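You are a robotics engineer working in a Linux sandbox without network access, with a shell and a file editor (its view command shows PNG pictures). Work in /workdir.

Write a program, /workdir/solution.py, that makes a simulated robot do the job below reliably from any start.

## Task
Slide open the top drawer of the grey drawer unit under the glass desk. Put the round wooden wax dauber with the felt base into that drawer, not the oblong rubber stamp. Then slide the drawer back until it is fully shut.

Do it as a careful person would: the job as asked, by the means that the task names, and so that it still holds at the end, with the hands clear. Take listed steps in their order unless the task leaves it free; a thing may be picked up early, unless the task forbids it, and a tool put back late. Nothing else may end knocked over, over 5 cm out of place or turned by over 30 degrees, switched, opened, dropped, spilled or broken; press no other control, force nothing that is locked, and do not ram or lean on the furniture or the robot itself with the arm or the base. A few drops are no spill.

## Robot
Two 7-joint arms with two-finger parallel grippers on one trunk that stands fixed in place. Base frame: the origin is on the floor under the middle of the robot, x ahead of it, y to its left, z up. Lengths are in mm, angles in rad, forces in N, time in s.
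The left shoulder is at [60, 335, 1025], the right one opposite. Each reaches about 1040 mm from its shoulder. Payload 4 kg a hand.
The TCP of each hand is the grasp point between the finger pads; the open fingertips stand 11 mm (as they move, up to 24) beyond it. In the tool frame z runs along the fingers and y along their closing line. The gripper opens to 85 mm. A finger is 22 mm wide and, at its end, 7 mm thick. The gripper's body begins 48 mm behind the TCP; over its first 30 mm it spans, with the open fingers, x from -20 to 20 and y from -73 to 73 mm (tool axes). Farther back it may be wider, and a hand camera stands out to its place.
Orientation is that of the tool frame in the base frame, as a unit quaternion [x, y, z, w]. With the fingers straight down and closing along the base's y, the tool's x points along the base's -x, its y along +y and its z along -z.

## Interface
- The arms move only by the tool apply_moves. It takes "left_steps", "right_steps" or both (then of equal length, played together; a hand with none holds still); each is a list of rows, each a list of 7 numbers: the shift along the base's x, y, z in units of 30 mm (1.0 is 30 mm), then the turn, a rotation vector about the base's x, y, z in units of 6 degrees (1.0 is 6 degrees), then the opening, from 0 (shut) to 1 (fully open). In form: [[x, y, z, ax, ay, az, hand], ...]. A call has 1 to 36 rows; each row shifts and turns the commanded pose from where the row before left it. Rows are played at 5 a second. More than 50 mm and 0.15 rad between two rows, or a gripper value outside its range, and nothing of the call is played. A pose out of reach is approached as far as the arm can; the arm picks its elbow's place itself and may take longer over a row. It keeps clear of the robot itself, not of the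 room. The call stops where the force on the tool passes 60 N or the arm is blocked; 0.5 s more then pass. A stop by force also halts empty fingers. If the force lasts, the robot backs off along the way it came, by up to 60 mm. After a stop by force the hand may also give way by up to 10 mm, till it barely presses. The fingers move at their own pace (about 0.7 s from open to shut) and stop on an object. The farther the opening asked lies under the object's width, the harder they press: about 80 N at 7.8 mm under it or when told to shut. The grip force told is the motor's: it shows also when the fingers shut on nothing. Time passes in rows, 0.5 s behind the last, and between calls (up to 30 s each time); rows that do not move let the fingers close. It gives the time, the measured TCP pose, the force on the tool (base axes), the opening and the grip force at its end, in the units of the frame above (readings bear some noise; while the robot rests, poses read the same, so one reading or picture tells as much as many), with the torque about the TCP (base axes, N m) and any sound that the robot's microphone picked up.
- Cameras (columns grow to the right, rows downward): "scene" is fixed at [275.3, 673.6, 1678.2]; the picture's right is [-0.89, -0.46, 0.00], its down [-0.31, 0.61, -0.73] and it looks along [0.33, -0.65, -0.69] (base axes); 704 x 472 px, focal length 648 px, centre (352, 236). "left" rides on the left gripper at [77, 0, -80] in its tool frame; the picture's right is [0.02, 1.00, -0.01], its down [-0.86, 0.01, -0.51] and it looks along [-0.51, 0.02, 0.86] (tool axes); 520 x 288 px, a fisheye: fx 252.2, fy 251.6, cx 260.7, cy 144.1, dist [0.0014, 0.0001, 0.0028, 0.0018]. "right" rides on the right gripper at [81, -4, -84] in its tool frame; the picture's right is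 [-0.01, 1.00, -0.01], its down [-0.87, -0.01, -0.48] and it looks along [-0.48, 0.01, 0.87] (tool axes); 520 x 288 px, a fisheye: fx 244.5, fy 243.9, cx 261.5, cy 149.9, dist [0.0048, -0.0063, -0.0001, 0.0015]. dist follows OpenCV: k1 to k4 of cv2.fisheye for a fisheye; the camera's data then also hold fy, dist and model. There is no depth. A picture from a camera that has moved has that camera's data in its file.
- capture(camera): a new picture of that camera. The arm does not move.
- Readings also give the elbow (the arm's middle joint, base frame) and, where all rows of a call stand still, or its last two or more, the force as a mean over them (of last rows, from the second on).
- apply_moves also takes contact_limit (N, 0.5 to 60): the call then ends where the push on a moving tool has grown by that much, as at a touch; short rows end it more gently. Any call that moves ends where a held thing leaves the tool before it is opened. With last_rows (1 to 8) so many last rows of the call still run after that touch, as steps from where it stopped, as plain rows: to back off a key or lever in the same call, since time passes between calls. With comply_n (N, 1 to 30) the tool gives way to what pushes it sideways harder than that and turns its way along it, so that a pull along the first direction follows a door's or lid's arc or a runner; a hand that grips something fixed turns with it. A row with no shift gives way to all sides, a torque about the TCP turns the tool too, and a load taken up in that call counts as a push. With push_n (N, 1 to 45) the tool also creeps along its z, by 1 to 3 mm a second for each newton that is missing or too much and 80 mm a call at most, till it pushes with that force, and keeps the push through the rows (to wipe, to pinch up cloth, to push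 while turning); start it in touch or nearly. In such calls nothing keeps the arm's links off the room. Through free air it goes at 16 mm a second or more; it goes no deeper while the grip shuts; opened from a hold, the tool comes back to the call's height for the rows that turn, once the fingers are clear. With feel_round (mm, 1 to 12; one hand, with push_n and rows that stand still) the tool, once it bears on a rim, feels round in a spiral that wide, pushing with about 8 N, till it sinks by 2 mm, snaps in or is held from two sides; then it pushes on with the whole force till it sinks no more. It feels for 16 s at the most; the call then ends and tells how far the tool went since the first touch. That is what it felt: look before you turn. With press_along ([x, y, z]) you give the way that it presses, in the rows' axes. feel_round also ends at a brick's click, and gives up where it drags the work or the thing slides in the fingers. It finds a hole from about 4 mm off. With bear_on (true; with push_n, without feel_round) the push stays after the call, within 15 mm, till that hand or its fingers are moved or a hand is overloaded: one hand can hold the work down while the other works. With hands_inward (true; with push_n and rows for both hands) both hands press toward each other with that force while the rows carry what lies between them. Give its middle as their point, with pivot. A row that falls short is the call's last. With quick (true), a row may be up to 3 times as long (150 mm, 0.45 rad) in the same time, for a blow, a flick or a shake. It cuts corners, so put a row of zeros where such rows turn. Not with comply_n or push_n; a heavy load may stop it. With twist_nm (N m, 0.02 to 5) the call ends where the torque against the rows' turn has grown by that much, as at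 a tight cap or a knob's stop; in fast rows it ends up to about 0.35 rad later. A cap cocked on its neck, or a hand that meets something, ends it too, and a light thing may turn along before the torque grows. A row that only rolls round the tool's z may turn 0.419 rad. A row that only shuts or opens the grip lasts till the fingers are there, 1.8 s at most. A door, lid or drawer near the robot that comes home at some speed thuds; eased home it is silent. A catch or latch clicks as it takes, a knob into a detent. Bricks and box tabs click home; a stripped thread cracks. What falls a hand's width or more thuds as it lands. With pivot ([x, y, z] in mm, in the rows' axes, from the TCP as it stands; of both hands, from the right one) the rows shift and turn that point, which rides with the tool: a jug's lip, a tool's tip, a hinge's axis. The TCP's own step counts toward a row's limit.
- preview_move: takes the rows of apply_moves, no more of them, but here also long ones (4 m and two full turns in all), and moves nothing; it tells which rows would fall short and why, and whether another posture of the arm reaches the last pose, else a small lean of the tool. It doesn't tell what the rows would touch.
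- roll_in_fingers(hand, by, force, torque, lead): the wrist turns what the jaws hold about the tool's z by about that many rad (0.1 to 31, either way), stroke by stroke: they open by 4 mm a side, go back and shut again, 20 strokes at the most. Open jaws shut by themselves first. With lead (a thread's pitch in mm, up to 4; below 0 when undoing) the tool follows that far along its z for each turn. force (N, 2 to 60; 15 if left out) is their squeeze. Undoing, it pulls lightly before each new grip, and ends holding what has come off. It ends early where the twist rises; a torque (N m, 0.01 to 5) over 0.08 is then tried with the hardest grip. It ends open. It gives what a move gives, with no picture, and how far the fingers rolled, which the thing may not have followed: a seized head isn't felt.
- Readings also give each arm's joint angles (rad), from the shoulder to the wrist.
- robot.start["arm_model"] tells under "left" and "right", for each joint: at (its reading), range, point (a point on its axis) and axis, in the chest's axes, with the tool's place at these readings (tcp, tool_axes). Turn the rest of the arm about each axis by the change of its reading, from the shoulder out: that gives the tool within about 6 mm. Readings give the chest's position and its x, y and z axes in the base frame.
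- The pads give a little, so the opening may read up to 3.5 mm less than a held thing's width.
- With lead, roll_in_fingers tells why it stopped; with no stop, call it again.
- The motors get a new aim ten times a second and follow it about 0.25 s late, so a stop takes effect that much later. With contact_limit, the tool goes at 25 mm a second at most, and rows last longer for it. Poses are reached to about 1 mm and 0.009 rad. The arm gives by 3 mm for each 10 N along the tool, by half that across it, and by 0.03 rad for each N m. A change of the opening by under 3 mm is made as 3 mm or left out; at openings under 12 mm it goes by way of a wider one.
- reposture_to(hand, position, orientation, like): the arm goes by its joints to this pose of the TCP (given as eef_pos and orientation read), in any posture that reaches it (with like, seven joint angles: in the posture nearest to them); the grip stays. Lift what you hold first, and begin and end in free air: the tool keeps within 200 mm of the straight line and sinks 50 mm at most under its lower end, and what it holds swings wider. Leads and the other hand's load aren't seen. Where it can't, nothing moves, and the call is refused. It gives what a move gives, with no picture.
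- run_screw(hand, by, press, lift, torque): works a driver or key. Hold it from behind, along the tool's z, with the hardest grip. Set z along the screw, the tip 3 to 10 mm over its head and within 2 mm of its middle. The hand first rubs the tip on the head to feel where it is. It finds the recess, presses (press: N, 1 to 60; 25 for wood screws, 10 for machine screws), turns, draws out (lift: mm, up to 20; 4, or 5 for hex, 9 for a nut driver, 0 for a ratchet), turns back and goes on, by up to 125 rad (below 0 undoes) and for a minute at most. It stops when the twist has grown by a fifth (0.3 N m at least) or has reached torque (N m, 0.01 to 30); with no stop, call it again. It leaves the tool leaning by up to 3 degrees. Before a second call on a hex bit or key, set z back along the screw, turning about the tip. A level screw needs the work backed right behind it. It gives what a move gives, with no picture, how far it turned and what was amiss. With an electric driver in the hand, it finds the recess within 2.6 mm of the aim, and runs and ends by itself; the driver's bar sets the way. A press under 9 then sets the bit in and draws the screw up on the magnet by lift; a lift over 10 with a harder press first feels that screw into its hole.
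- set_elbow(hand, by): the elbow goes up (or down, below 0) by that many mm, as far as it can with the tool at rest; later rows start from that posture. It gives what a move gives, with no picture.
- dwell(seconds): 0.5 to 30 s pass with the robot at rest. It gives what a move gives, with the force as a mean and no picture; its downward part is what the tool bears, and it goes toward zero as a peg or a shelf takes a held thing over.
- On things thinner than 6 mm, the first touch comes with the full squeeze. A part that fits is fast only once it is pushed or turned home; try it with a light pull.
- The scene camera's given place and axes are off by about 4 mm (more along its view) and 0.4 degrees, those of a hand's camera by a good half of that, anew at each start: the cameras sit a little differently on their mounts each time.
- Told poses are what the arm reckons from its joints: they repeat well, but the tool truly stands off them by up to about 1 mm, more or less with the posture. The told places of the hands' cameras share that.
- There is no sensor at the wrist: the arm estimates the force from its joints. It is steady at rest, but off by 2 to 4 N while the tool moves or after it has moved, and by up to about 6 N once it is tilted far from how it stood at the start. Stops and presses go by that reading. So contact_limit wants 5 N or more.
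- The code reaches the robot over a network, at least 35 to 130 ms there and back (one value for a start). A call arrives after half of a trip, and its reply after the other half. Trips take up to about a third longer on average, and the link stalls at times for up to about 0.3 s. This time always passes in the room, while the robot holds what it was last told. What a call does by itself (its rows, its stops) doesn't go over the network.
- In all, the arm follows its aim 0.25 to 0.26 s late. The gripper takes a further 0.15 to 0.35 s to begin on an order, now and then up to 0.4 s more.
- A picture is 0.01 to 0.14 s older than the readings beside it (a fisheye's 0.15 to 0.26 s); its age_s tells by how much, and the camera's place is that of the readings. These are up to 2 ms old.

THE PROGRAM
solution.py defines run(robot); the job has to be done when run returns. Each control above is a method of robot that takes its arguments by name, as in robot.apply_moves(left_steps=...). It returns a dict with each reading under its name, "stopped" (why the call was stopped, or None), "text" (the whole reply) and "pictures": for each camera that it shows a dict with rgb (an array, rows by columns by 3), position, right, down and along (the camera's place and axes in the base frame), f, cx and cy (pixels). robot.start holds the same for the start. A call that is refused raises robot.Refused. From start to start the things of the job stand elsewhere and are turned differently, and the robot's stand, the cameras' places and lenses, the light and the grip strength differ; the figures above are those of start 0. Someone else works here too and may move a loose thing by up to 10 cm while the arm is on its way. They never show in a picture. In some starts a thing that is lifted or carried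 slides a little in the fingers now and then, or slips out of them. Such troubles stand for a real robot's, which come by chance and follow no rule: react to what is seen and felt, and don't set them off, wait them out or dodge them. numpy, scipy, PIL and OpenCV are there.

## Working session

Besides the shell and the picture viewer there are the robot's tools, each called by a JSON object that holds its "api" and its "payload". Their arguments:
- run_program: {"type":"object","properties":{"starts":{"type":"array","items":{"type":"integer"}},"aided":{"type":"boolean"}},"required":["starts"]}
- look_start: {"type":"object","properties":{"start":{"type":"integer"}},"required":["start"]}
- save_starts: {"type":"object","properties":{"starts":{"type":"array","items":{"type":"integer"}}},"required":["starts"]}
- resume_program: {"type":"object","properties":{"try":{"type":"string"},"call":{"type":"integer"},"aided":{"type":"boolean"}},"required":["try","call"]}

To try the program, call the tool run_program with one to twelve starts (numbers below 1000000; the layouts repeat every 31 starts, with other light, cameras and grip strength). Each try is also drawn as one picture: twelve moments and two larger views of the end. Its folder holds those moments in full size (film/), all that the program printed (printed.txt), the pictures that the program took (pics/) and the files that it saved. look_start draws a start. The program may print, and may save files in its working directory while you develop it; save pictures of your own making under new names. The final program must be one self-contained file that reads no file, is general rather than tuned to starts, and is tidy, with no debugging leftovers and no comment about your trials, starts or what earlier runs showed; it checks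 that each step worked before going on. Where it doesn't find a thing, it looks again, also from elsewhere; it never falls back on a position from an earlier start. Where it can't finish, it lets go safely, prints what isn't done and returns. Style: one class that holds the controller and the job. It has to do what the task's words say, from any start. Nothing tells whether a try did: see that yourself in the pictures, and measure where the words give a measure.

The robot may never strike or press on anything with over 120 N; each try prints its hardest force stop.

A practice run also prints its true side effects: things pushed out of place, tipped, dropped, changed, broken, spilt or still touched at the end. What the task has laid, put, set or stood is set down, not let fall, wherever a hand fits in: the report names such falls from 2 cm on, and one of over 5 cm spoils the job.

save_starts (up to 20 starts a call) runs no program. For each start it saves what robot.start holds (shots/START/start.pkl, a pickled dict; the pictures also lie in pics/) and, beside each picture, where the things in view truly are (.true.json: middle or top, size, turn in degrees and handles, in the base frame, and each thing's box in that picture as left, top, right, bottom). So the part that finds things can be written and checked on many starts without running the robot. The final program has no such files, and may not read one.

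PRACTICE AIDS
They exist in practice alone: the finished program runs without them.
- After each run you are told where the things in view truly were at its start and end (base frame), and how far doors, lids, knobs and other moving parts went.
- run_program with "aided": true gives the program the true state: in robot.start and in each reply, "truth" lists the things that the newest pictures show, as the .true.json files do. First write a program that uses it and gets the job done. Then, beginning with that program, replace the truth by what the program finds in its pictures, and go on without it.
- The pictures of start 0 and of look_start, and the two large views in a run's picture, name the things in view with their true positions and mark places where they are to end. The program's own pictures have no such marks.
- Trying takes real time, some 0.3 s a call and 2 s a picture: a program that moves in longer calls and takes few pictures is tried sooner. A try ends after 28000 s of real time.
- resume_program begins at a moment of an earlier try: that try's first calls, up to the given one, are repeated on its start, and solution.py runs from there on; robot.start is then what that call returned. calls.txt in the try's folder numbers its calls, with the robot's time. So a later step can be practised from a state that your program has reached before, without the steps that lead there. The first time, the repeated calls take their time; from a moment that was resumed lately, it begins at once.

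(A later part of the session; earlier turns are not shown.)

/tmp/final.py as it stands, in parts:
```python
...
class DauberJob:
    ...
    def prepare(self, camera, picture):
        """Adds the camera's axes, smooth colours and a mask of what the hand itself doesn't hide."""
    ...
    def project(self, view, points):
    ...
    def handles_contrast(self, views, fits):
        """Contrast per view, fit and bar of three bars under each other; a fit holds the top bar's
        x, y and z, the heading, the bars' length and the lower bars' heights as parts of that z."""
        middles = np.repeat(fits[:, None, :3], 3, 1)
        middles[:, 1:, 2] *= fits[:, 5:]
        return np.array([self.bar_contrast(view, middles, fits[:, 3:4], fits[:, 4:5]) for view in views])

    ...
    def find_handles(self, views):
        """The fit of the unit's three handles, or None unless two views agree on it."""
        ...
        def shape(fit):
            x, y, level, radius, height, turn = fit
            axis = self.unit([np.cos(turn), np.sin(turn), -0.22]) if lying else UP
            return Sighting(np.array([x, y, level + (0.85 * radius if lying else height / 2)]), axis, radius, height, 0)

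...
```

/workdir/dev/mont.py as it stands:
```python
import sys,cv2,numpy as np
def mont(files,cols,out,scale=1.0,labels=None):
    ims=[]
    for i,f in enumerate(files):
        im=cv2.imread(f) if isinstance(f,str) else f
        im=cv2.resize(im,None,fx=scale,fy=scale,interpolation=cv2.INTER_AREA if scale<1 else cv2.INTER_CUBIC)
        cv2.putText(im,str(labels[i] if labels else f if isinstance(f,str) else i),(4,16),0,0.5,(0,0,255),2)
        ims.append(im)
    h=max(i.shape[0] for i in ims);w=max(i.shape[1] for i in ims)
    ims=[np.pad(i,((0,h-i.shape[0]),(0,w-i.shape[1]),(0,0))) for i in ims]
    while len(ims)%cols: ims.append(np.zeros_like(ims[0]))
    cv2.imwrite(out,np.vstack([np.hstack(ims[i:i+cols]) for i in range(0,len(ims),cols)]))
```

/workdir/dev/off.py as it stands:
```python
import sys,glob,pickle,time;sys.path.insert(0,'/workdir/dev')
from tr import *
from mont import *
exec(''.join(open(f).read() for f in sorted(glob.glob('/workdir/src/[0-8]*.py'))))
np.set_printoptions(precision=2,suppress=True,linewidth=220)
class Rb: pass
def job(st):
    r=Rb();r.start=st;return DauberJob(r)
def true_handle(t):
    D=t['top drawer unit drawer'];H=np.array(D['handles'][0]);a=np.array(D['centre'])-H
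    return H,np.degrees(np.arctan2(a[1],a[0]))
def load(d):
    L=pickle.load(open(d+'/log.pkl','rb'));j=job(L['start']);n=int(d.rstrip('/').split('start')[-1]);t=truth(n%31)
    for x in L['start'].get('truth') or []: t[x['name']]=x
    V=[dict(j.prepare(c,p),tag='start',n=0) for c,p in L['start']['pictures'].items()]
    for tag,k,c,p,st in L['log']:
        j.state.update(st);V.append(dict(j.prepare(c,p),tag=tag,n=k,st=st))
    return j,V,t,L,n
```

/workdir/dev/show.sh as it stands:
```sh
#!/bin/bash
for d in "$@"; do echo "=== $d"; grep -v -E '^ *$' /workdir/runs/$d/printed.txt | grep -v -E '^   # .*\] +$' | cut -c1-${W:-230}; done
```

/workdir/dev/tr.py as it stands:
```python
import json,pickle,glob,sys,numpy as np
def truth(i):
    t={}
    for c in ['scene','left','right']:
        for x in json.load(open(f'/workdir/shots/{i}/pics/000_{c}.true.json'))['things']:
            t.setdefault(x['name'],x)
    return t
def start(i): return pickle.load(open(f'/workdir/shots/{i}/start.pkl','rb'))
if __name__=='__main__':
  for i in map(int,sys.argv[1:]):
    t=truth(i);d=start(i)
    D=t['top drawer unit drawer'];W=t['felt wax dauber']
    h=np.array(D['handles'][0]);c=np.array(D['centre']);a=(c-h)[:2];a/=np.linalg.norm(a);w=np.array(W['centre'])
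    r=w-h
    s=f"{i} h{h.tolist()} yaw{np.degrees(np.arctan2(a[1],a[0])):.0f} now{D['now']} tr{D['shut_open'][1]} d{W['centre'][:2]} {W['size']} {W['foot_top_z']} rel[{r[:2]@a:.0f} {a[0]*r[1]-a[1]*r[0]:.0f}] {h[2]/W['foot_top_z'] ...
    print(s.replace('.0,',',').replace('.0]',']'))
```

```bash
cd /workdir && W=210 bash dev/show.sh 011_start64 | head -90
```

```text
=== 011_start64
>> get_bearings 0
STROKE right 0 stop 364 room 22 [ 0.75  0.17 -0.63]
   # 16 apply right 51.2 n2 [798.6, -177.3, 472.6] F [-3.1, 0.0, -0.9] w 51.3 el [ 461. -220.  962.] stopped in row 1 (right hand): the force on the tool passed its limit at 67 N (the reading 
   # 17 apply right 52.4 n6 [803.2, -177.1, 479.3] F [-2.1, -1.5, -0.9] w 44.3 el [ 460. -218.  960.] stopped in row 4 (right hand): the force on the tool passed its limit at 84 N (the reading 
   # 18 apply right 53.5 n26 [802.3, -176.8, 478.6] F [-1.9, -1.4, -0.1] w 42.4 el [ 461. -219.  961.] stopped in row 2 (right hand): the force on the tool changed by as much as was asked; the  
>> find_drawer 23
PULLED 60.0 -0.0 [0.15 0.63 0.35 0.09]
PULLED 59.0 -0.0 [0.16 0.67 0.35 0.09]
STROKE right 59 stop 396 room 23 [ 0.71  0.   -0.71]
   # 33 apply right 78.5 n11 [825.9, -175.7, 495.6] F [-0.3, -1.8, 4.1] w 42.9 el [ 457. -197.  987.] stopped in row 2 (right hand): the force on the tool changed by as much as was asked; the  
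>> find_drawer 39
PULLED 405.0 400.1 [0.21 0.47 0.41 0.12]
>> survey_desk 41
SEEN 3 [([21.0, 90.0, 812.0], '', 0.99)]
SEEN 6 [([21.0, 91.0, 813.0], '', 0.99)]
>> transfer_dauber 60
PLAN left 100 215 merit 65 [52.2  56.06 25.8   0.21] [342  38   0] -128.0 
PLAN left 100 293 merit 71 [48.66 59.11 25.1   0.38] [324  34   0] -142.0 [[21, 91, 831], [-13, 113, 869], [-94, 39, 869], [-106, 27, 869], [-199, 30, 869]]
PLAN right 100 580 merit 81 [58.35 65.06 30.83  0.57] [24 46  0] -53.0 
PLAN right 100 298 merit 81 [58.35 65.43 30.76  0.55] [24 46  0] -59.0 [[21, 91, 831], [-6, 77, 866], [-67, 67, 866], [-106, 66, 866], [-187, 81, 866]]
>> take_dauber 66
SEEN 1 [([22.0, 91.0, 811.0], '', 0.99)]
SEEN 1 [([22.0, 91.0, 810.0], '', 0.99), ([-36.0, 138.0, 811.0], '', 0.82)]
SEEN 1 [([22.0, 90.0, 810.0], '', 1.0)]
>> carry 73
>> set_down 83
   # 84 apply right 211.2 n11 [936.2, -93.5, 828.9] F [-0.8, 0.4, 1.6] w 32.4 el [ 437. -185. 1143.] stopped in row 11 (right hand): the force on the tool changed by as much as was asked; the 
   # 85 apply right 212.8 n4 [934.8, -94.2, 829.0] F [-0.6, -0.4, 1.4] w 32.4 el [ 436. -185. 1144.] stopped in row 4 (right hand): the force on the tool changed by as much as was asked; the  
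OUTCOME missed
>> survey_desk 87
SEEN 3 [([22.0, 89.0, 810.0], '', 0.98)]
SEEN 6 [([21.0, 90.0, 812.0], '', 0.99)]
>> transfer_dauber 106
PLAN left 100 222 merit 67 [48.15 59.16 23.16  0.29] [348  34   0] -134.0 
PLAN left 100 291 merit 68 [51.71 55.74 27.63  0.19] [342  38   0] -131.0 [[21, 90, 831], [8, 93, 866], [-18, 62, 866], [-106, 62, 866], [-190, 78, 866]]
PLAN right 100 583 merit 79 [59.81 37.93 30.24  0.49] [ 6 50  0] -54.0 
PLAN right 100 300 merit 81 [57.85 62.5  30.14  0.5 ] [354  46   0] -120.0 [[21, 90, 831], [-10, 91, 866], [-86, 80, 866], [-106, 78, 866], [-187, 33, 866]]
>> take_dauber 113
SEEN 1 [([23.0, 89.0, 811.0], '', 0.99)]
SEEN 1 [([22.0, 89.0, 810.0], '', 0.99)]
SEEN 1 [([22.0, 89.0, 810.0], '', 1.0)]
>> carry 120
   # 130 apply right 331.4 n4 [910.7, -92.9, 858.8] F [-0.6, -0.6, 0.5] w 0.0 el [ 449. -245. 1161.] stopped in row 2 (right hand): the held thing left the tool; the commanded pose is now the 
>> set_down 130
   # 131 apply right 334.9 n17 [911.4, -92.6, 834.3] F [-0.3, -0.4, 3.2] w 0.0 el [ 453. -244. 1149.] stopped in row 14 (right hand): the force on the tool changed by as much as was asked; the 
OUTCOME missed
>> survey_desk 133
SEEN 3 [([-32.0, 98.0, 811.0], '', 0.98)]
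SEEN 6 [([-32.0, 99.0, 812.0], '', 0.99)]
>> transfer_dauber 152
PLAN left 100 220 merit 78 [58.12 66.44 29.17  0.45] [336  46   0] -122.0 
PLAN left 100 299 merit 83 [58.13 64.32 30.12  0.52] [342  46   0] -122.0 [[-32, 99, 831], [-44, 102, 887], [-96, 99, 887], [-106, 98, 887], [-187, 87, 887]]
PLAN right 100 566 merit 81 [60.09 56.43 27.61  0.5 ] [42 50  0] -26.0 
PLAN right 100 293 merit 84 [61.97 63.53 34.41  0.42] [12 62  0] -134.0 [[-32, 99, 831], [-40, 97, 866], [-52, 98, 866], [-106, 98, 866], [-217, 84, 866]]
>> take_dauber 158
SEEN 1 [([-31.0, 98.0, 810.0], '', 0.99), ([-82.0, 171.0, 815.0], '', 0.73)]
SEEN 1 [([-32.0, 99.0, 810.0], '', 0.99)]
SEEN 1 [([-33.0, 98.0, 810.0], '', 0.99)]
>> carry 165
>> set_down 175
   # 176 apply right 449.3 n10 [882.0, -82.0, 829.5] F [-1.6, -0.5, 1.2] w 32.4 el [ 436. -181. 1140.] stopped in row 10 (right hand): the force on the tool changed by as much as was asked; the 
   # 177 apply right 450.9 n4 [881.9, -82.4, 829.4] F [-0.5, 0.9, 1.2] w 32.4 el [ 435. -181. 1144.] stopped in row 4 (right hand): the force on the tool changed by as much as was asked; the  
OUTCOME missed
>> survey_desk 179
SEEN 3 [([-32.0, 99.0, 812.0], '', 0.99)]
SEEN 6 [([-32.0, 98.0, 812.0], '', 0.99)]
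>> transfer_dauber 197
PLAN left 100 224 merit 79 [58.25 42.36 24.57  0.47] [342  46   0] -120.0 
PLAN left 100 300 merit 83 [58.25 62.94 30.34  0.5 ] [324  46   0] -120.0 [[-32, 98, 831], [-34, 100, 879], [-34, 100, 879], [-106, 100, 879], [-187, 90, 879]]
PLAN right 100 641 merit 82 [62.02 68.87 25.2   0.63] [24 54  0] -52.0 
PLAN right 100 296 merit 87 [63.65 68.   34.91  0.59] [24 58  0] -42.0 [[-32, 98, 831], [-47, 91, 867], [-60, 81, 867], [-106, 81, 867], [-211, 45, 867]]
>> take_dauber 203
SEEN 1 [([-30.0, 99.0, 811.0], '', 0.99)]
SEEN 1 [([-63.0, 161.0, 812.0], '', 0.87), ([-52.0, 50.0, 802.0], 'LYING', 0.82), ([-61.0, 156.0, 802.0], 'LYING', 0.75)]
OUTCOME missed
>> survey_desk 208
SEEN 3 [([-43.0, 48.0, 811.0], '', 0.98)]
SEEN 6 [([-43.0, 48.0, 812.0], '', 0.99)]
>> transfer_dauber 225
PLAN left 100 260 merit 77 [56.04 68.94 26.74  0.45] [330  42   0] -128.0 
PLAN left 100 300 merit 84 [56.04 66.16 30.3   0.5 ] [330  42   0] -120.0 [[-43, 48, 831], [-77, 65, 866], [-94, 66, 866], [-106, 70, 866], [-184, 90, 866]]
PLAN right 100 626 merit 83 [61.91 70.23 30.4   0.56] [36 54  0] -40.0 
PLAN right 100 300 merit 88 [65.02 68.82 35.41  0.64] [18 62  0] -45.0 [[-43, 48, 831], [-46, 46, 870], [-96, 44, 870], [-106, 41, 870], [-217, 63, 870]]
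>> take_dauber 230
SEEN 1 [([-41.0, 48.0, 811.0], '', 0.99)]
SEEN 1 [([-42.0, 48.0, 810.0], '', 0.99), ([-63.0, 117.0, 811.0], '', 0.85)]
SEEN 1 [([-42.0, 48.0, 811.0], '', 0.99)]
>> carry 237
   # 241 apply right 610.4 n7 [694.6, -107.8, 870.4] F [0.0, 0.5, 0.5] w 0.0 el [ 355. -319. 1324.] stopped in row 7 (right hand): the held thing left the tool; the commanded pose is now the ['heard: thud']
```

View /workdir/runs/011_start64/film.png

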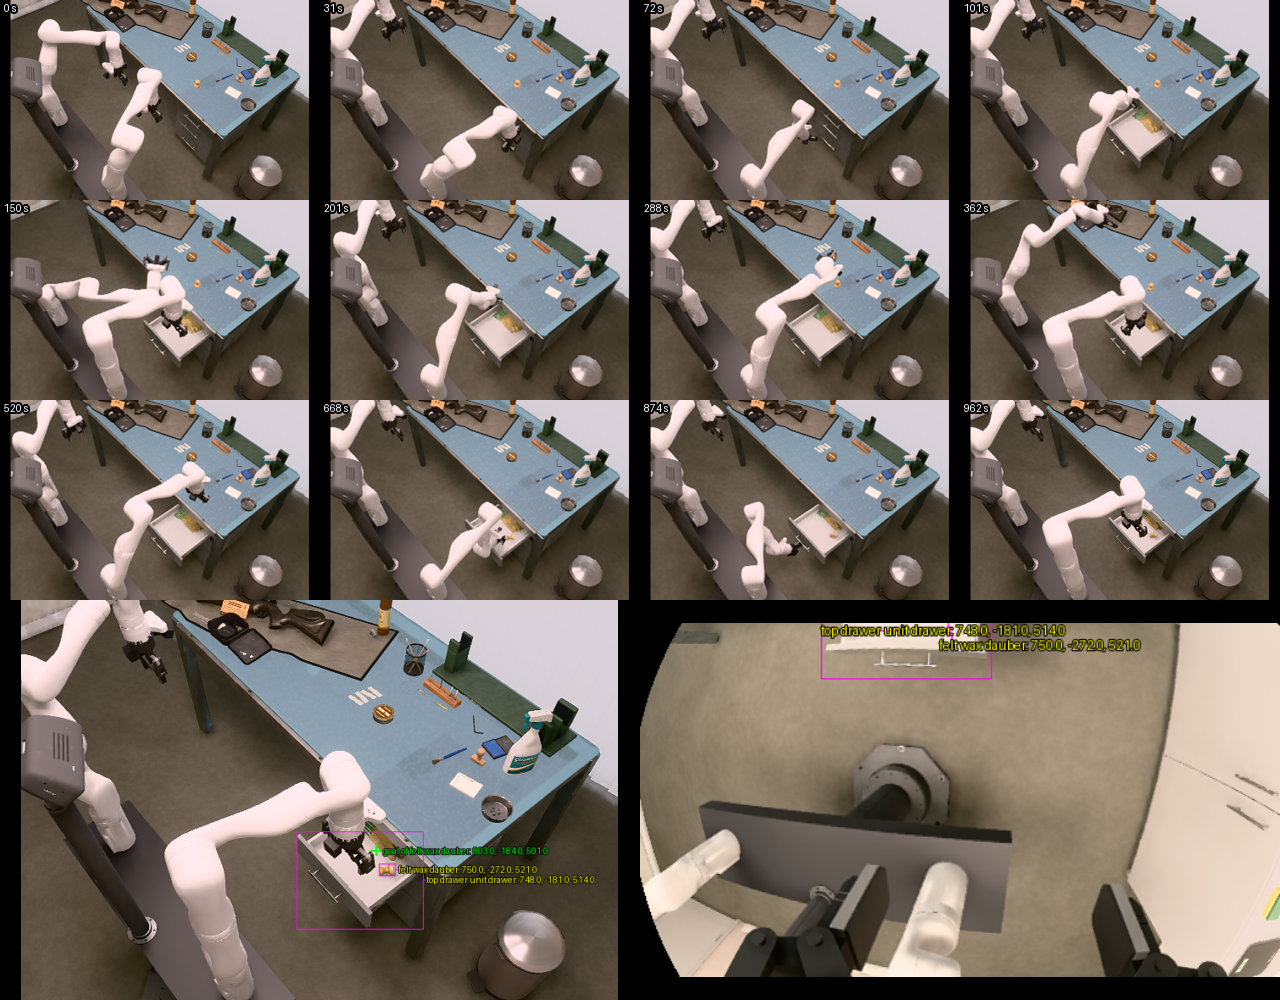

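```bash
cd /workdir && W=210 bash dev/show.sh 011_start64 | sed -n '90,140p' | cut -c1-190; cat dev/cache.py dev/v1.py dev/t_h2.py
```

```text
   # 241 apply right 610.4 n7 [694.6, -107.8, 870.4] F [0.0, 0.5, 0.5] w 0.0 el [ 355. -319. 1324.] stopped in row 7 (right hand): the held thing left the tool; the commanded pose is now the
OUTCOME lost
>> survey_desk 243
SEEN 3 []
>> fell_into_drawer 252
SEEN 3 []
>> survey_desk 263
NOROOM
SEEN 4 [([523.0, 11.0, 810.0], 'LYING', 0.83)]
SEEN 7 []
>> survey_desk 287
NOROOM
SEEN 5 [([516.0, 700.0, 807.0], 'LYING', 0.81)]
SEEN 8 []
Not done: putting the dauber into the drawer (the dauber isn't to be seen).
>> shut_drawer 312
STROKE right 400 stop 120 room 18 [ 0.64 -0.   -0.77]
   # 321 apply right 828.0 n4 [467.7, -155.5, 531.0] F [-0.3, -0.8, 0.0] w 42.1 el [ 277.   30. 1015.] stopped in row 3 (right hand): the force on the tool passed its limit at 79 N (the read
   # 322 apply right 829.3 n21 [469.1, -154.5, 529.8] F [-0.4, -1.1, 0.5] w 41.6 el [ 279.   29. 1015.] stopped in row 3 (right hand): the force on the tool changed by as much as was asked; 
>> find_drawer 327
PULLED 410.0 400.1 [0.11 0.18 0.48 0.07]
STROKE right 400 stop 120 room 18 [ 0.64 -0.   -0.77]
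   # 333 apply right 851.2 n10 [483.6, -158.0, 484.8] F [-0.3, -0.7, 0.3] w 42.1 el [299.  15. 991.] stopped in row 3 (right hand): the force on the tool changed by as much as was asked; the
>> find_drawer 338
PULLED 413.0 400.1 [0.13 0.2  0.49 0.07]
STROKE right 400 stop 120 room 18 [ 0.64 -0.   -0.77]
>> find_drawer 348
PULLED 395.0 400.1 [0.16 0.23 0.54 0.06]
STROKE right 400 stop 120 room 18 [ 0.64 -0.   -0.77]
>> find_drawer 359
PULLED 395.0 400.1 [0.14 0.18 0.56 0.06]
STROKE right 400 stop 120 room 18 [ 0.64 -0.   -0.77]
>> find_drawer 370
PULLED 394.0 400.1 [0.2  0.24 0.6  0.08]
STROKE right 400 stop 120 room 18 [ 0.64 -0.   -0.77]
>> find_drawer 381
PULLED 394.0 400.1 [0.15 0.2  0.55 0.06]
Not done: shutting the drawer (the drawer doesn't go home).
END 961.9
from off import *
import os
def runs(pat='00[5678]_*'):
    return [d for d in sorted(glob.glob('/workdir/runs/'+pat)) if os.path.exists(d+'/log.pkl')]
def ready(d):
    j,V,t,L,n=load(d)
    H,hd=true_handle(t); j.set_desk_frame(H,hd); j.desk_z=t['felt wax dauber']['foot_top_z'][0]; j.desk_edge=-40
    return j,V,t,L,n
def noted(d,name='survey_desk'):
    j,V,t,L,n=load('/workdir/runs/'+d if d[0]!='/' else d)
    N=[x for x in L['notes'] if x[0]==name][0][2]
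    j.set_desk_frame(np.r_[N['origin'][:2],N['handle_z']],N['heading'])
    for k in ('bar_length','desk_z','desk_edge','pulled','spots'): setattr(j,k,N[k])
    return j,V,t,L,n
from off import *
# usage: v1.py tags scale cols runs...
ims=[];lab=[]
for d in sys.argv[4:]:
    L=pickle.load(open('/workdir/runs/'+d+'/log.pkl','rb'))
    for tag,k,c,p,st in L['log']:
        if tag in sys.argv[1].split(','):
            ims.append(np.ascontiguousarray(p['rgb'][...,::-1]));lab.append(f"{d[9:]} {tag} #{k}")
mont(ims,int(sys.argv[3]),'/workdir/dev/o.png',float(sys.argv[2]),lab)
from off import *
for d in sys.argv[1:]:
    j,V,t,L,n=load(d);H,y=true_handle(t);out=[]
    for k in range(3):
        j.set_desk_frame(H+j.random.normal(0,10,3),y+j.random.normal(0,2))
        ok=j.measure_handles([v for v in V if v['tag']=='handle'],j.handle_z*np.array([1,.712,.31]))
        out.append(f"{int(ok)} {(-j.to_desk(H)+[0,0,j.handle_z]).round(1)} {j.heading-y:.2f}")
    print(n,*out)
```

```bash
cd /workdir && python3 dev/v1.py get_bearings 0.8 4 011_start64 011_start65 011_start67 2>&1 | tail -5
```

```text
(no output)
```

View /workdir/dev/o.png

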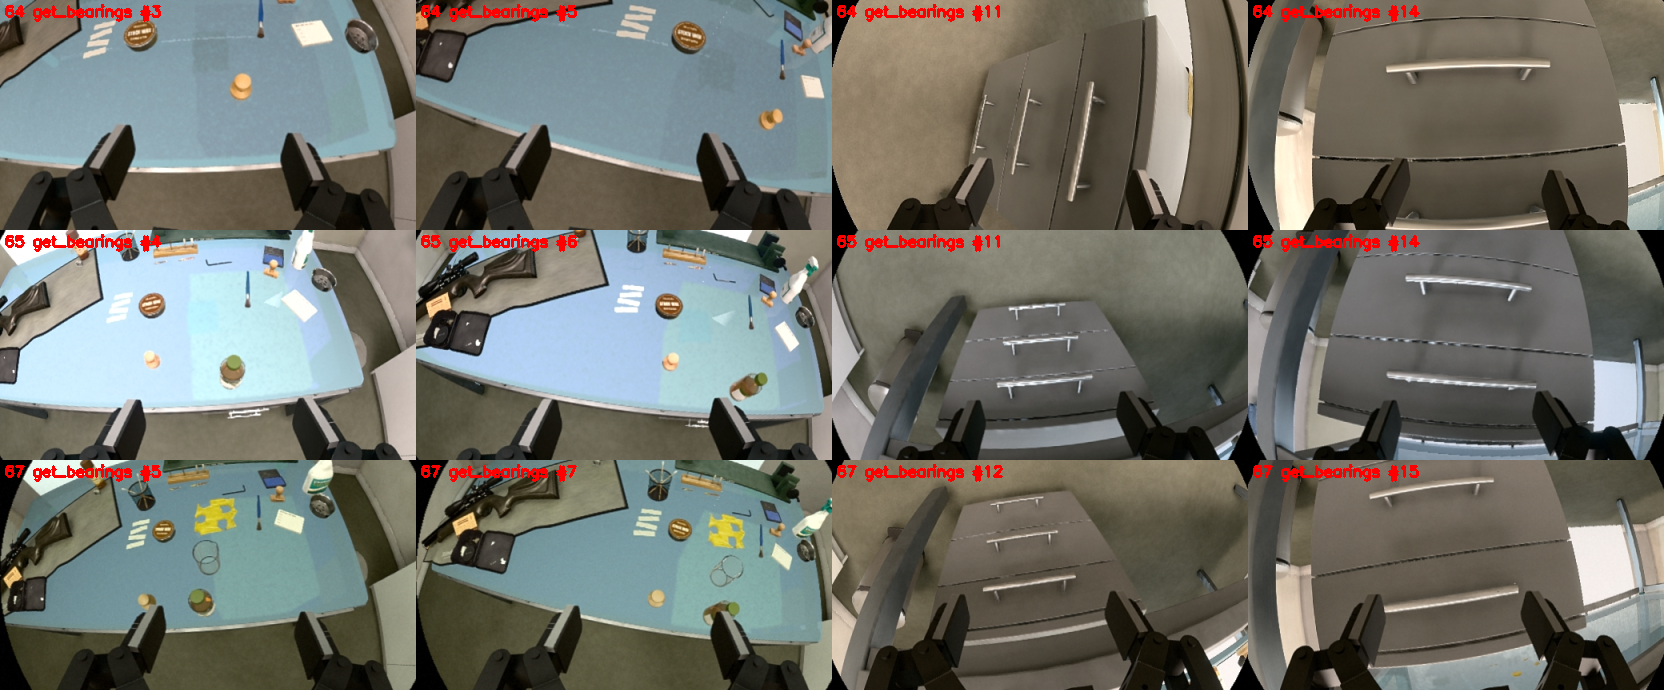

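```bash
cd /workdir && cat dev/off.py; python3 - <<'EOF'
import pickle,glob
for d in sorted(glob.glob('/workdir/runs/011_*')):
    L=pickle.load(open(d+'/log.pkl','rb'))
    N=L['notes'][0][2]; print(d[-11:],N['origin'].round(),round(N['heading'],1),round(N['handle_z']),N['bar_length'],round(N['desk_z']),N['desk_edge'],round(N['pulled']))
EOF
ls runs/011_start64 runs/011_start64/pics | head -20
```

```text
import sys,glob,pickle,time;sys.path.insert(0,'/workdir/dev')
from tr import *
from mont import *
exec(''.join(open(f).read() for f in sorted(glob.glob('/workdir/src/[0-8]*.py'))))
np.set_printoptions(precision=2,suppress=True,linewidth=220)
class Rb: pass
def job(st):
    r=Rb();r.start=st;return DauberJob(r)
def true_handle(t):
    D=t['top drawer unit drawer'];H=np.array(D['handles'][0]);a=np.array(D['centre'])-H
    return H,np.degrees(np.arctan2(a[1],a[0]))
def load(d):
    L=pickle.load(open(d+'/log.pkl','rb'));j=job(L['start']);n=int(d.rstrip('/').split('start')[-1]);t=truth(n%31)
    for x in L['start'].get('truth') or []: t[x['name']]=x
    V=[dict(j.prepare(c,p),tag='start',n=0) for c,p in L['start']['pictures'].items()]
    for tag,k,c,p,st in L['log']:
        j.state.update(st);V.append(dict(j.prepare(c,p),tag=tag,n=k,st=st))
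    return j,V,t,L,n
011_start64 [ 907. -183.    0.] -3.4 456 239.0 782 -126.0 0
011_start65 [ 772. -236.    0.] -5.1 521 175.0 707 -18.0 55
011_start67 [ 797. -216.    0.] -3.7 489 161.0 724 -54.0 0
011_start69 [ 755. -123.    0.] 1.0 505 171.0 772 -26.0 0
011_start73 [744. 382.   0.] 38.7 462 164.0 681 -30.0 0
011_start76 [757. -73.   0.] 3.4 520 183.0 822 -36.0 0
011_start77 [ 768. -120.    0.] 0.1 542 191.0 831 -70.0 0
011_start78 [753. -70.   0.] 0.2 528 196.0 841 -36.0 0
011_start79 [754. -31.   0.] 4.2 493 169.0 759 -36.0 0
011_start80 [ 760. -118.    0.] 0.1 510 195.0 751 -38.0 0
011_start87 [773. -10.   0.] -3.1 460 171.0 682 -56.0 0
011_start89 [ 800. -129.    0.] 2.1 501 171.0 742 -20.0 0
runs/011_start64:
calls.txt
film
film.png
log.pkl
pics
printed.txt
solution.py

runs/011_start64/pics:
000_left.json
000_left.png
000_right.json
000_right.png
000_scene.json
000_scene.png
005_left.json
005_left.png
007_left.json
007_left.png
```

```bash
cd /workdir && cat dev/tr.py | head -30; cat > dev/t_h3.py <<'EOF'
from off import *
for d in sys.argv[1:]:
    j,V,t,L,n=load('/workdir/runs/'+d)
    S=[v for v in V if v['tag']=='start']; G=[v for v in V if v['tag']=='get_bearings']
    for name,vs in (('start',S),('+down',S+G[:2]),('all',S+G),('close',G[2:])):
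        t0=time.time(); f=j.find_handles(vs)
        print(n,name,f if f is None else f.round(2),round(time.time()-t0,1))
        if f is not None: print('   ',[(v['camera'][0],c.round(2).tolist()) for v,c in zip(vs,j.handles_contrast(vs,f[None])[:,0].astype(float))])
    mont([np.ascontiguousarray(v['rgb'][...,::-1]) for v in S],3,'/workdir/dev/o%d.png'%n,0.8,[v['camera'] for v in S])
EOF
cd dev; python3 t_h3.py 011_start64 011_start65 011_start67; python3 -c "
import cv2,numpy as np
cv2.imwrite('o.png',np.vstack([cv2.imread('o64.png'),cv2.imread('o65.png')]))"
```

```text
import json,pickle,glob,sys,numpy as np
def truth(i):
    t={}
    for c in ['scene','left','right']:
        for x in json.load(open(f'/workdir/shots/{i}/pics/000_{c}.true.json'))['things']:
            t.setdefault(x['name'],x)
    return t
def start(i): return pickle.load(open(f'/workdir/shots/{i}/start.pkl','rb'))
if __name__=='__main__':
  for i in map(int,sys.argv[1:]):
    t=truth(i);d=start(i)
    D=t['top drawer unit drawer'];W=t['felt wax dauber']
    h=np.array(D['handles'][0]);c=np.array(D['centre']);a=(c-h)[:2];a/=np.linalg.norm(a);w=np.array(W['centre'])
    r=w-h
    s=f"{i} h{h.tolist()} yaw{np.degrees(np.arctan2(a[1],a[0])):.0f} now{D['now']} tr{D['shut_open'][1]} d{W['centre'][:2]} {W['size']} {W['foot_top_z']} rel[{r[:2]@a:.0f} {a[0]*r[1]-a[1]*r[0]:.0f}] {h[2]/W['foot_top_z'][0]:.3f} L{np.round(d['left_eef_pos']).tolist()} R{np.round(d['right_eef_pos']).tolist()} ch{d['chest position'][2]}"
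    print(s.replace('.0,',',').replace('.0]',']'))
64 start [ 855.66 -180.4   472.77    0.22  175.37    0.67    0.2 ] 5.1
    [('s', [0.75, 0.47, 0.37]), ('r', [0.9, 0.78, 0.54]), ('l', [0.0, 0.54, 0.53])]
64 +down [ 819.45 -187.96  549.05   -2.97  170.62    0.68    0.29] 8.3
    [('s', [0.84, 0.0, 0.0]), ('r', [0.0, 0.84, 0.78]), ('l', [0.0, 0.84, 0.66]), ('l', [0.0, 0.0, 0.0]), ('l', [0.0, 0.0, 0.0])]
64 all [ 814.01 -185.45  529.02   -2.49  163.62    0.72    0.33] 12.4
    [('s', [0.0, 0.0, 0.0]), ('r', [0.93, 0.89, 0.78]), ('l', [0.0, 0.79, 0.69]), ('l', [0.0, 0.02, 0.01]), ('l', [0.0, 0.0, 0.0]), ('r', [0.95, 0.71, 0.6]), ('r', [0.0, 0.9, 0.0])]
64 close [ 821.44 -179.82  525.52   -6.54  163.19    0.71    0.3 ] 2.3
    [('r', [0.96, 0.72, 0.71]), ('r', [0.08, 0.85, 0.0])]
65 start [ 759.46 -241.8   498.25   -5.88  206.39    0.74    0.38] 4.9
    [('s', [0.54, 0.64, 0.54]), ('r', [0.67, 0.65, 0.68]), ('l', [0.72, 0.73, 0.74])]
65 +down [ 773.48 -235.56  476.47   -8.21  171.35    0.73    0.33] 8.2
    [('s', [0.41, 0.4, 0.28]), ('r', [0.41, 0.28, 0.33]), ('l', [0.92, 0.89, 0.85]), ('l', [0.0, 0.73, 0.73]), ('l', [0.0, 0.0, 0.24])]
65 all [ 775.18 -235.68  473.32   -6.15  176.26    0.71    0.31] 12.6
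    [('s', [0.32, 0.0, 0.0]), ('r', [0.38, 0.59, 0.46]), ('l', [0.89, 0.71, 0.73]), ('l', [0.0, 0.86, 0.79]), ('l', [0.0, 0.0, 0.25]), ('r', [0.81, 0.77, 0.7]), ('r', [0.72, 0.92, 0.0])]
65 close [ 774.68 -236.58  470.96   -4.01  173.97    0.71    0.31] 2.5
    [('r', [0.87, 0.79, 0.75]), ('r', [0.87, 0.92, 0.0])]
67 start [ 797.74 -217.33  490.87   -4.46  158.31    0.72    0.31] 4.9
    [('s', [0.95, 0.83, 0.0]), ('r', [0.87, 0.79, 0.63]), ('l', [0.83, 0.82, 0.61])]
67 +down [ 798.17 -216.96  490.83   -4.06  157.59    0.71    0.31] 8.5
    [('s', [0.95, 0.84, 0.0]), ('r', [0.87, 0.79, 0.61]), ('l', [0.84, 0.82, 0.61]), ('l', [0.03, 0.0, 0.0]), ('l', [0.02, 0.0, 0.0])]
67 all [ 798.91 -216.69  489.78   -4.06  157.25    0.72    0.31] 13.2
    [('s', [0.96, 0.83, 0.0]), ('r', [0.87, 0.74, 0.6]), ('l', [0.84, 0.84, 0.59]), ('l', [0.03, 0.0, 0.0]), ('l', [0.02, 0.0, 0.0]), ('r', [0.93, 0.67, 0.56]), ('r', [0.75, 0.83, 0.0])]
67 close [ 798.85 -212.86  489.16   -5.09  154.38    0.72    0.31] 2.4
    [('r', [0.93, 0.73, 0.6]), ('r', [0.86, 0.81, 0.0])]
```

View /workdir/dev/o.png

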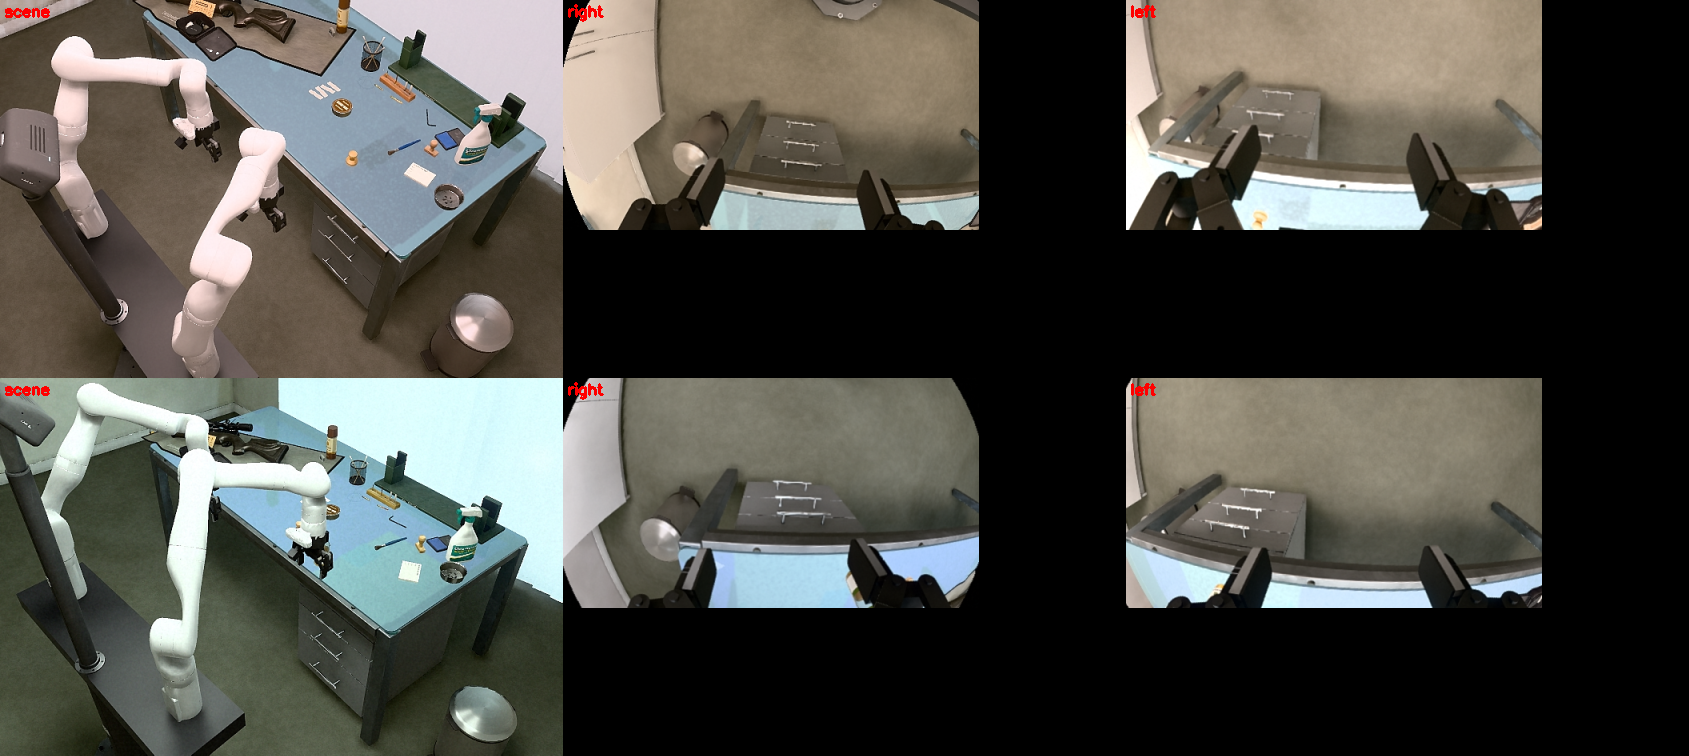

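```bash
cd /workdir && grep -E '^   # (7[3-9]|8[0-6]|12[0-9]|130) ' runs/011_start64/printed.txt | cut -c1-170; echo; W=200 bash dev/show.sh 011_start78 | sed -n '/>> take_dauber/,/>> carry/p' | grep -v PLAN;  W=200 bash dev/show.sh 011_start80 | sed -n '/>> carry/,/>> shut/p'
```

```text
   # 73 apply right 183.6 n2 [934.8, -93.4, 829.3] F [-1.6, 0.1, 0.8] w 32.4 el [ 437. -184. 1142.]  
   # 74 apply right 185.6 n6 [907.2, -105.0, 864.1] F [-1.2, 0.7, -0.2] w 32.4 el [ 415. -181. 1194.]  
   # 75 apply right 186.9 n4 [844.1, -113.2, 865.9] F [-0.5, 0.7, 0.2] w 32.4 el [ 383. -196. 1258.]  
   # 76 apply right 188.2 n3 [804.6, -110.1, 867.5] F [-1.8, 1.6, -1.0] w 32.4 el [ 369. -217. 1287.]  
   # 77 apply right 190.0 n5 [724.6, -91.2, 865.8] F [-0.6, 0.4, -0.6] w 32.4 el [ 334. -230. 1328.]  
   # 78 apply right 194.6 n20 [736.0, -89.6, 546.9] F [-8.1, -7.7, 37.5] w 32.4 el [ 419. -111. 1041.]  
   # 79 apply right 200.6 n27 [714.2, -94.0, 836.5] F [-0.8, 1.3, 0.7] w 32.4 el [ 342. -219. 1317.]  
   # 80 apply right 203.0 n9 [803.8, -109.1, 866.9] F [-0.8, 0.3, -1.1] w 32.4 el [ 371. -229. 1289.]  
   # 81 apply right 205.2 n4 [844.7, -113.9, 866.9] F [-0.8, 0.5, -0.3] w 32.4 el [ 385. -203. 1260.]  
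   # 82 apply right 207.0 n6 [907.0, -104.6, 862.9] F [-1.7, 0.4, -0.4] w 32.4 el [ 416. -184. 1196.]  
   # 83 apply right 208.3 n3 [934.6, -93.4, 844.6] F [-0.9, 0.0, 0.0] w 32.4 el [ 434. -185. 1151.]  
   # 84 apply right 211.2 n11 [936.2, -93.5, 828.9] F [-0.8, 0.4, 1.6] w 32.4 el [ 437. -185. 1143.] stopped in row 11 (right hand): the force on the tool changed by as m
   # 85 apply right 212.8 n4 [934.8, -94.2, 829.0] F [-0.6, -0.4, 1.4] w 32.4 el [ 436. -185. 1144.] stopped in row 4 (right hand): the force on the tool changed by as mu
   # 86 apply right 215.0 n2 [935.2, -94.3, 828.8] F [-0.8, 0.2, 1.1] w 61.3 el [ 438. -186. 1142.]  
   # 120 apply right 307.4 n2 [933.5, -95.1, 828.6] F [-0.2, -1.0, 1.2] w 32.1 el [ 459. -236. 1119.]  
   # 121 apply right 309.1 n6 [902.6, -92.0, 863.7] F [-1.2, -0.3, -0.5] w 32.1 el [ 445. -247. 1174.]  
   # 122 apply right 310.8 n5 [825.0, -98.0, 865.6] F [0.0, -1.9, 0.1] w 32.1 el [ 413. -211. 1221.]  
   # 123 apply right 312.0 n3 [805.8, -98.6, 865.6] F [-0.2, -2.2, -1.3] w 32.1 el [ 411. -181. 1203.]  
   # 124 apply right 313.9 n6 [721.5, -138.2, 866.2] F [-0.1, -1.9, -1.2] w 32.1 el [ 375. -208. 1276.]  
   # 125 apply right 318.5 n20 [733.8, -137.2, 544.7] F [-6.0, -6.3, 36.3] w 32.1 el [ 434. -136. 1027.]  
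   # 126 apply right 324.5 n27 [708.4, -138.3, 837.2] F [0.4, -2.9, -0.7] w 32.1 el [ 380. -206. 1268.]  
   # 127 apply right 327.1 n10 [804.8, -97.6, 865.5] F [-0.5, -1.8, 0.4] w 32.1 el [ 411. -181. 1203.]  
   # 128 apply right 328.3 n3 [825.8, -98.1, 865.2] F [-0.2, -1.9, -1.1] w 32.1 el [ 414. -211. 1219.]  
   # 129 apply right 330.5 n7 [902.4, -92.0, 863.2] F [-0.3, -0.2, -0.7] w 32.4 el [ 445. -246. 1172.]  
   # 130 apply right 331.4 n4 [910.7, -92.9, 858.8] F [-0.6, -0.6, 0.5] w 0.0 el [ 449. -245. 1161.] stopped in row 2 (right hand): the held thing left the tool; the comm

>> take_dauber 50
SEEN 1 [([45.0, 47.0, 855.0], '', 0.99)]
SEEN 1 [([107.0, 63.0, 855.0], '', 0.99)]
OUTCOME missed
>> survey_desk 55
SEEN 3 [([108.0, 60.0, 853.0], '', 0.98)]
SEEN 6 [([108.0, 59.0, 852.0], '', 0.99)]
>> transfer_dauber 72
>> take_dauber 78
SEEN 1 [([107.0, 62.0, 855.0], '', 0.99)]
SEEN 1 [([108.0, 62.0, 855.0], '', 0.99)]
SEEN 1 [([109.0, 62.0, 855.0], '', 1.0)]
>> carry 85
>> carry 68
   # 73 apply right 200.9 n15 [652.2, -28.6, 651.7] F [0.1, 1.7, 1.0] w 7.6 el [ 441. -263. 1189.] stopped in row 10 (right hand): the held thing left the tool; the commanded pose is now th ['heard: t
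OUTCOME lost
>> survey_desk 76
SEEN 3 []
>> fell_into_drawer 86
SEEN 3 [([-181.0, 103.0, 503.0], '', 0.73), ([-183.0, 101.0, 503.0], 'LYING', 0.89)]
>> shut_drawer 98
```

{"api": "save_starts", "payload": {"starts": [64,65,1000,1001,1002,1003,1004,1005,1006,1007,1008,1009,1010,1011,1012,1013,1014,1015,1016,1017]}}

```text
shots/64: start.pkl, pics/000_scene.true.json, pics/000_right.true.json, pics/000_left.true.json
shots/65: start.pkl, pics/000_scene.true.json, pics/000_right.true.json, pics/000_left.true.json
shots/1000: start.pkl, pics/000_scene.true.json, pics/000_right.true.json, pics/000_left.true.json
shots/1001: start.pkl, pics/000_scene.true.json, pics/000_right.true.json, pics/000_left.true.json
shots/1002: start.pkl, pics/000_scene.true.json, pics/000_right.true.json, pics/000_left.true.json
shots/1003: start.pkl, pics/000_scene.true.json, pics/000_right.true.json, pics/000_left.true.json
shots/1004: start.pkl, pics/000_scene.true.json, pics/000_right.true.json, pics/000_left.true.json
shots/1005: start.pkl, pics/000_scene.true.json, pics/000_right.true.json, pics/000_left.true.json
shots/1006: start.pkl, pics/000_scene.true.json, pics/000_right.true.json, pics/000_left.true.json
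shots/1007: start.pkl, pics/000_scene.true.json, pics/000_right.true.json, pics/000_left.true.json
shots/1008: start.pkl, pics/000_scene.true.json, pics/000_right.true.json, pics/000_left.true.json
shots/1009: start.pkl, pics/000_scene.true.json, pics/000_right.true.json, pics/000_left.true.json
shots/1010: start.pkl, pics/000_scene.true.json, pics/000_right.true.json, pics/000_left.true.json
shots/1011: start.pkl, pics/000_scene.true.json, pics/000_right.true.json, pics/000_left.true.json
shots/1012: start.pkl, pics/000_scene.true.json, pics/000_right.true.json, pics/000_left.true.json
shots/1013: start.pkl, pics/000_scene.true.json, pics/000_right.true.json, pics/000_left.true.json
shots/1014: start.pkl, pics/000_scene.true.json, pics/000_right.true.json, pics/000_left.true.json
shots/1015: start.pkl, pics/000_scene.true.json, pics/000_right.true.json, pics/000_left.true.json
shots/1016: start.pkl, pics/000_scene.true.json, pics/000_right.true.json, pics/000_left.true.json
shots/1017: start.pkl, pics/000_scene.true.json, pics/000_right.true.json, pics/000_left.true.json
```

```bash
cd /workdir && cat > dev/t_h4.py <<'EOF'
from off import *
import os
from multiprocessing import Pool
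def one(i):
    st=start(i);t=truth(i);j=job(st);H,hd=true_handle(t)
    V=[j.prepare(c,p) for c,p in st['pictures'].items()]
    f=j.find_handles(V)
    if f is None: return i,None
    c=j.handles_contrast(V,f[None])[:,0]
    return i,dict(f=f,c=c,eyes=np.array([v['position'] for v in V]),H=H,hd=hd,now=[t[k]['now'] for k in t if 'now' in t[k] and 'drawer' in k],lv=[t[k]['handles'][0][2] for k in t if 'drawer unit drawer' in k and t[k].get('handles')])
if __name__=='__main__':
    ids=sorted(int(x) for x in os.listdir('/workdir/shots'))
    with Pool(2) as p: R=dict(p.map(one,ids))
    pickle.dump(R,open('/tmp/h4.pkl','wb'))
EOF
cd dev; OMP_NUM_THREADS=1 OPENBLAS_NUM_THREADS=1 python3 t_h4.py; cat > t_h5.py <<'EOF'
import pickle,numpy as np
np.set_printoptions(precision=3,suppress=True,linewidth=200)
R=pickle.load(open('/tmp/h4.pkl','rb'));E=[]
for i,r in R.items():
    if r is None: print(i,None);continue
    f=r['f'];w=r['c'].sum(1);e=w@r['eyes']/w.sum()
    z=f[2]*np.r_[1,f[5:]];lv=np.array([1,.712,.31])
    s,h=np.linalg.lstsq(np.c_[e[2]-z,lv],np.full(3,e[2]),rcond=None)[0]
    p=e+s*(f[:3]-e)
    e0,e1=np.linalg.norm(f[:3]-r['H']),np.linalg.norm(p-r['H']);E.append((e0,e1,abs(f[3]-r['hd'])))
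    if max(e0,e1)>18 or any(r['now']): print(i,round(e0),round(e1),round(f[3]-r['hd'],1),f[5:],r['now'],np.array(r['lv'])/r['H'][2],r['c'].round(1).astype(float).round(1).tolist())
E=np.array(E);print(len(E),np.percentile(E,[50,90,100],axis=0))
L=np.array([np.sort(r['lv'])/r['H'][2] for r in R.values() if r and len(r['lv'])==3]);print(L.min(0),L.mean(0),L.max(0))
EOF
python3 t_h5.py
```

```text
3 18 6 -0.4 [0.702 0.281] [0.0] [1.] [[0.5, 0.3, 0.3], [0.8, 0.6, 0.6], [0.8, 0.8, 0.8]]
14 22 10 2.3 [0.723 0.341] [0.0] [1.] [[0.7, 0.6, 0.1], [1.0, 0.6, 0.6], [0.3, 0.3, 0.6]]
16 19 8 -0.9 [0.693 0.287] [0.0] [1.] [[0.8, 0.7, 0.0], [0.6, 0.6, 0.8], [0.5, 0.5, 0.7]]
19 14 23 -0.1 [0.754 0.369] [0.0] [1.] [[0.8, 0.1, 0.0], [0.8, 0.8, 0.9], [0.0, 0.7, 0.7]]
20 25 9 -1.4 [0.697 0.275] [0.0] [1.] [[0.1, 0.2, 0.3], [0.7, 0.8, 0.8], [0.6, 0.7, 0.6]]
26 37 12 0.8 [0.732 0.362] [0.0] [1.] [[0.7, 0.7, 0.6], [0.7, 0.6, 0.6], [0.6, 0.7, 0.0]]
31 28 7 -0.8 [0.698 0.275] [0.0] [1.] [[0.6, 0.6, 0.5], [0.8, 0.5, 0.3], [0.2, 0.8, 0.7]]
34 20 12 0.9 [0.736 0.363] [0.0] [1.] [[0.6, 0.6, 0.5], [0.7, 0.6, 0.8], [0.7, 0.6, 0.5]]
36 24 13 -0.8 [0.698 0.274] [0.0] [1.] [[0.6, 0.7, 0.6], [0.6, 0.5, 0.5], [0.0, 0.0, 0.0]]
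64 66 7 2.8 [0.669 0.196] [0.0] [1.] [[0.7, 0.5, 0.4], [0.9, 0.8, 0.5], [0.0, 0.5, 0.5]]
65 32 7 0.1 [0.743 0.377] [0.0] [1.] [[0.5, 0.6, 0.5], [0.7, 0.6, 0.7], [0.7, 0.7, 0.7]]
1009 21 4 1.2 [0.698 0.27 ] [0.0] [1.] [[0.7, 0.7, 0.6], [0.9, 0.8, 0.8], [0.6, 0.6, 0.7]]
1012 18 6 -1.4 [0.728 0.347] [0.0] [1.] [[0.8, 0.7, 0.8], [0.8, 0.6, 0.7], [0.8, 0.8, 0.6]]
1013 138 142 -4.5 [0.719 0.317] [0.0] [1.] [[0.6, 0.1, 0.1], [0.0, 0.6, 0.6], [0.0, 0.9, 0.6]]
1014 31 29 -1.0 [0.714 0.302] [-0.0] [1.] [[0.7, 0.7, 0.9], [0.7, 0.7, 0.7], [0.6, 0.5, 0.6]]
60 [[  9.972   6.602   0.729]
 [ 24.882  12.371   1.575]
 [137.744 141.615   5.675]]Traceback (most recent call last):
  File "/workdir/dev/t_h5.py", line 13, in <module>
    L=np.array([np.sort(r['lv'])/r['H'][2] for r in R.values() if r and len(r['lv'])==3]);print(L.min(0),L.mean(0),L.max(0))
                                                                                                ~~~~~^^^
    return umr_minimum(a, axis, None, out, keepdims, initial, where)
ValueError: zero-size array to reduction operation minimum which has no identity
```

```bash
cd /workdir/dev && cat > v4.py <<'EOF'
from off import *
R=pickle.load(open('/tmp/h4.pkl','rb'));ims=[];lab=[]
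for i in map(int,sys.argv[1:]):
    st=start(i);j=job(st);r=R[i];print(i,r['f'].round(2),r['H'],r['hd'])
    V=[j.prepare(c,p) for c,p in st['pictures'].items()]
    for v in V:
        im=np.ascontiguousarray(v['rgb'][...,::-1]);
        c=j.project(v,r['H']*[1,1,.7]).astype(int);x0=int(np.clip(c[0]-110,0,im.shape[1]-220));y0=int(np.clip(c[1]-80,0,im.shape[0]-160))
        im[v['open']<.5]=im[v['open']<.5]*[1,.8,.8]
        im=cv2.resize(im[y0:y0+160,x0:x0+220],None,fx=2.5,fy=2.5,interpolation=cv2.INTER_CUBIC)
        for f,col in ((r['f'],(0,0,255)),(np.r_[r['H'],r['hd'],170,.712,.31],(0,255,0))):
            al=np.array([-np.sin(np.radians(f[3])),np.cos(np.radians(f[3])),0])
            for l in np.r_[1,f[5:7]]:
                for s in (-.5,.5):
                    p=(j.project(v,f[:3]*[1,1,l]+s*f[4]*al)-[x0,y0]+.5)*2.5
                    cv2.circle(im,tuple(p.astype(int).tolist()),3,col,1)
        ims.append(im);lab.append(f"{i} {v['camera']}")
mont(ims,3,'/workdir/dev/o.png',1,lab)
EOF
python3 v4.py 1013 1014
```

```text
1013 [ 924.57 -102.04  517.11   -1.    157.78    0.72    0.32] [797. -70. 558.] 3.5137502606049664
1014 [791.06 -66.63 433.2    2.31 173.43   0.71   0.3 ] [792. -96. 444.] 3.3109415146114434
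```

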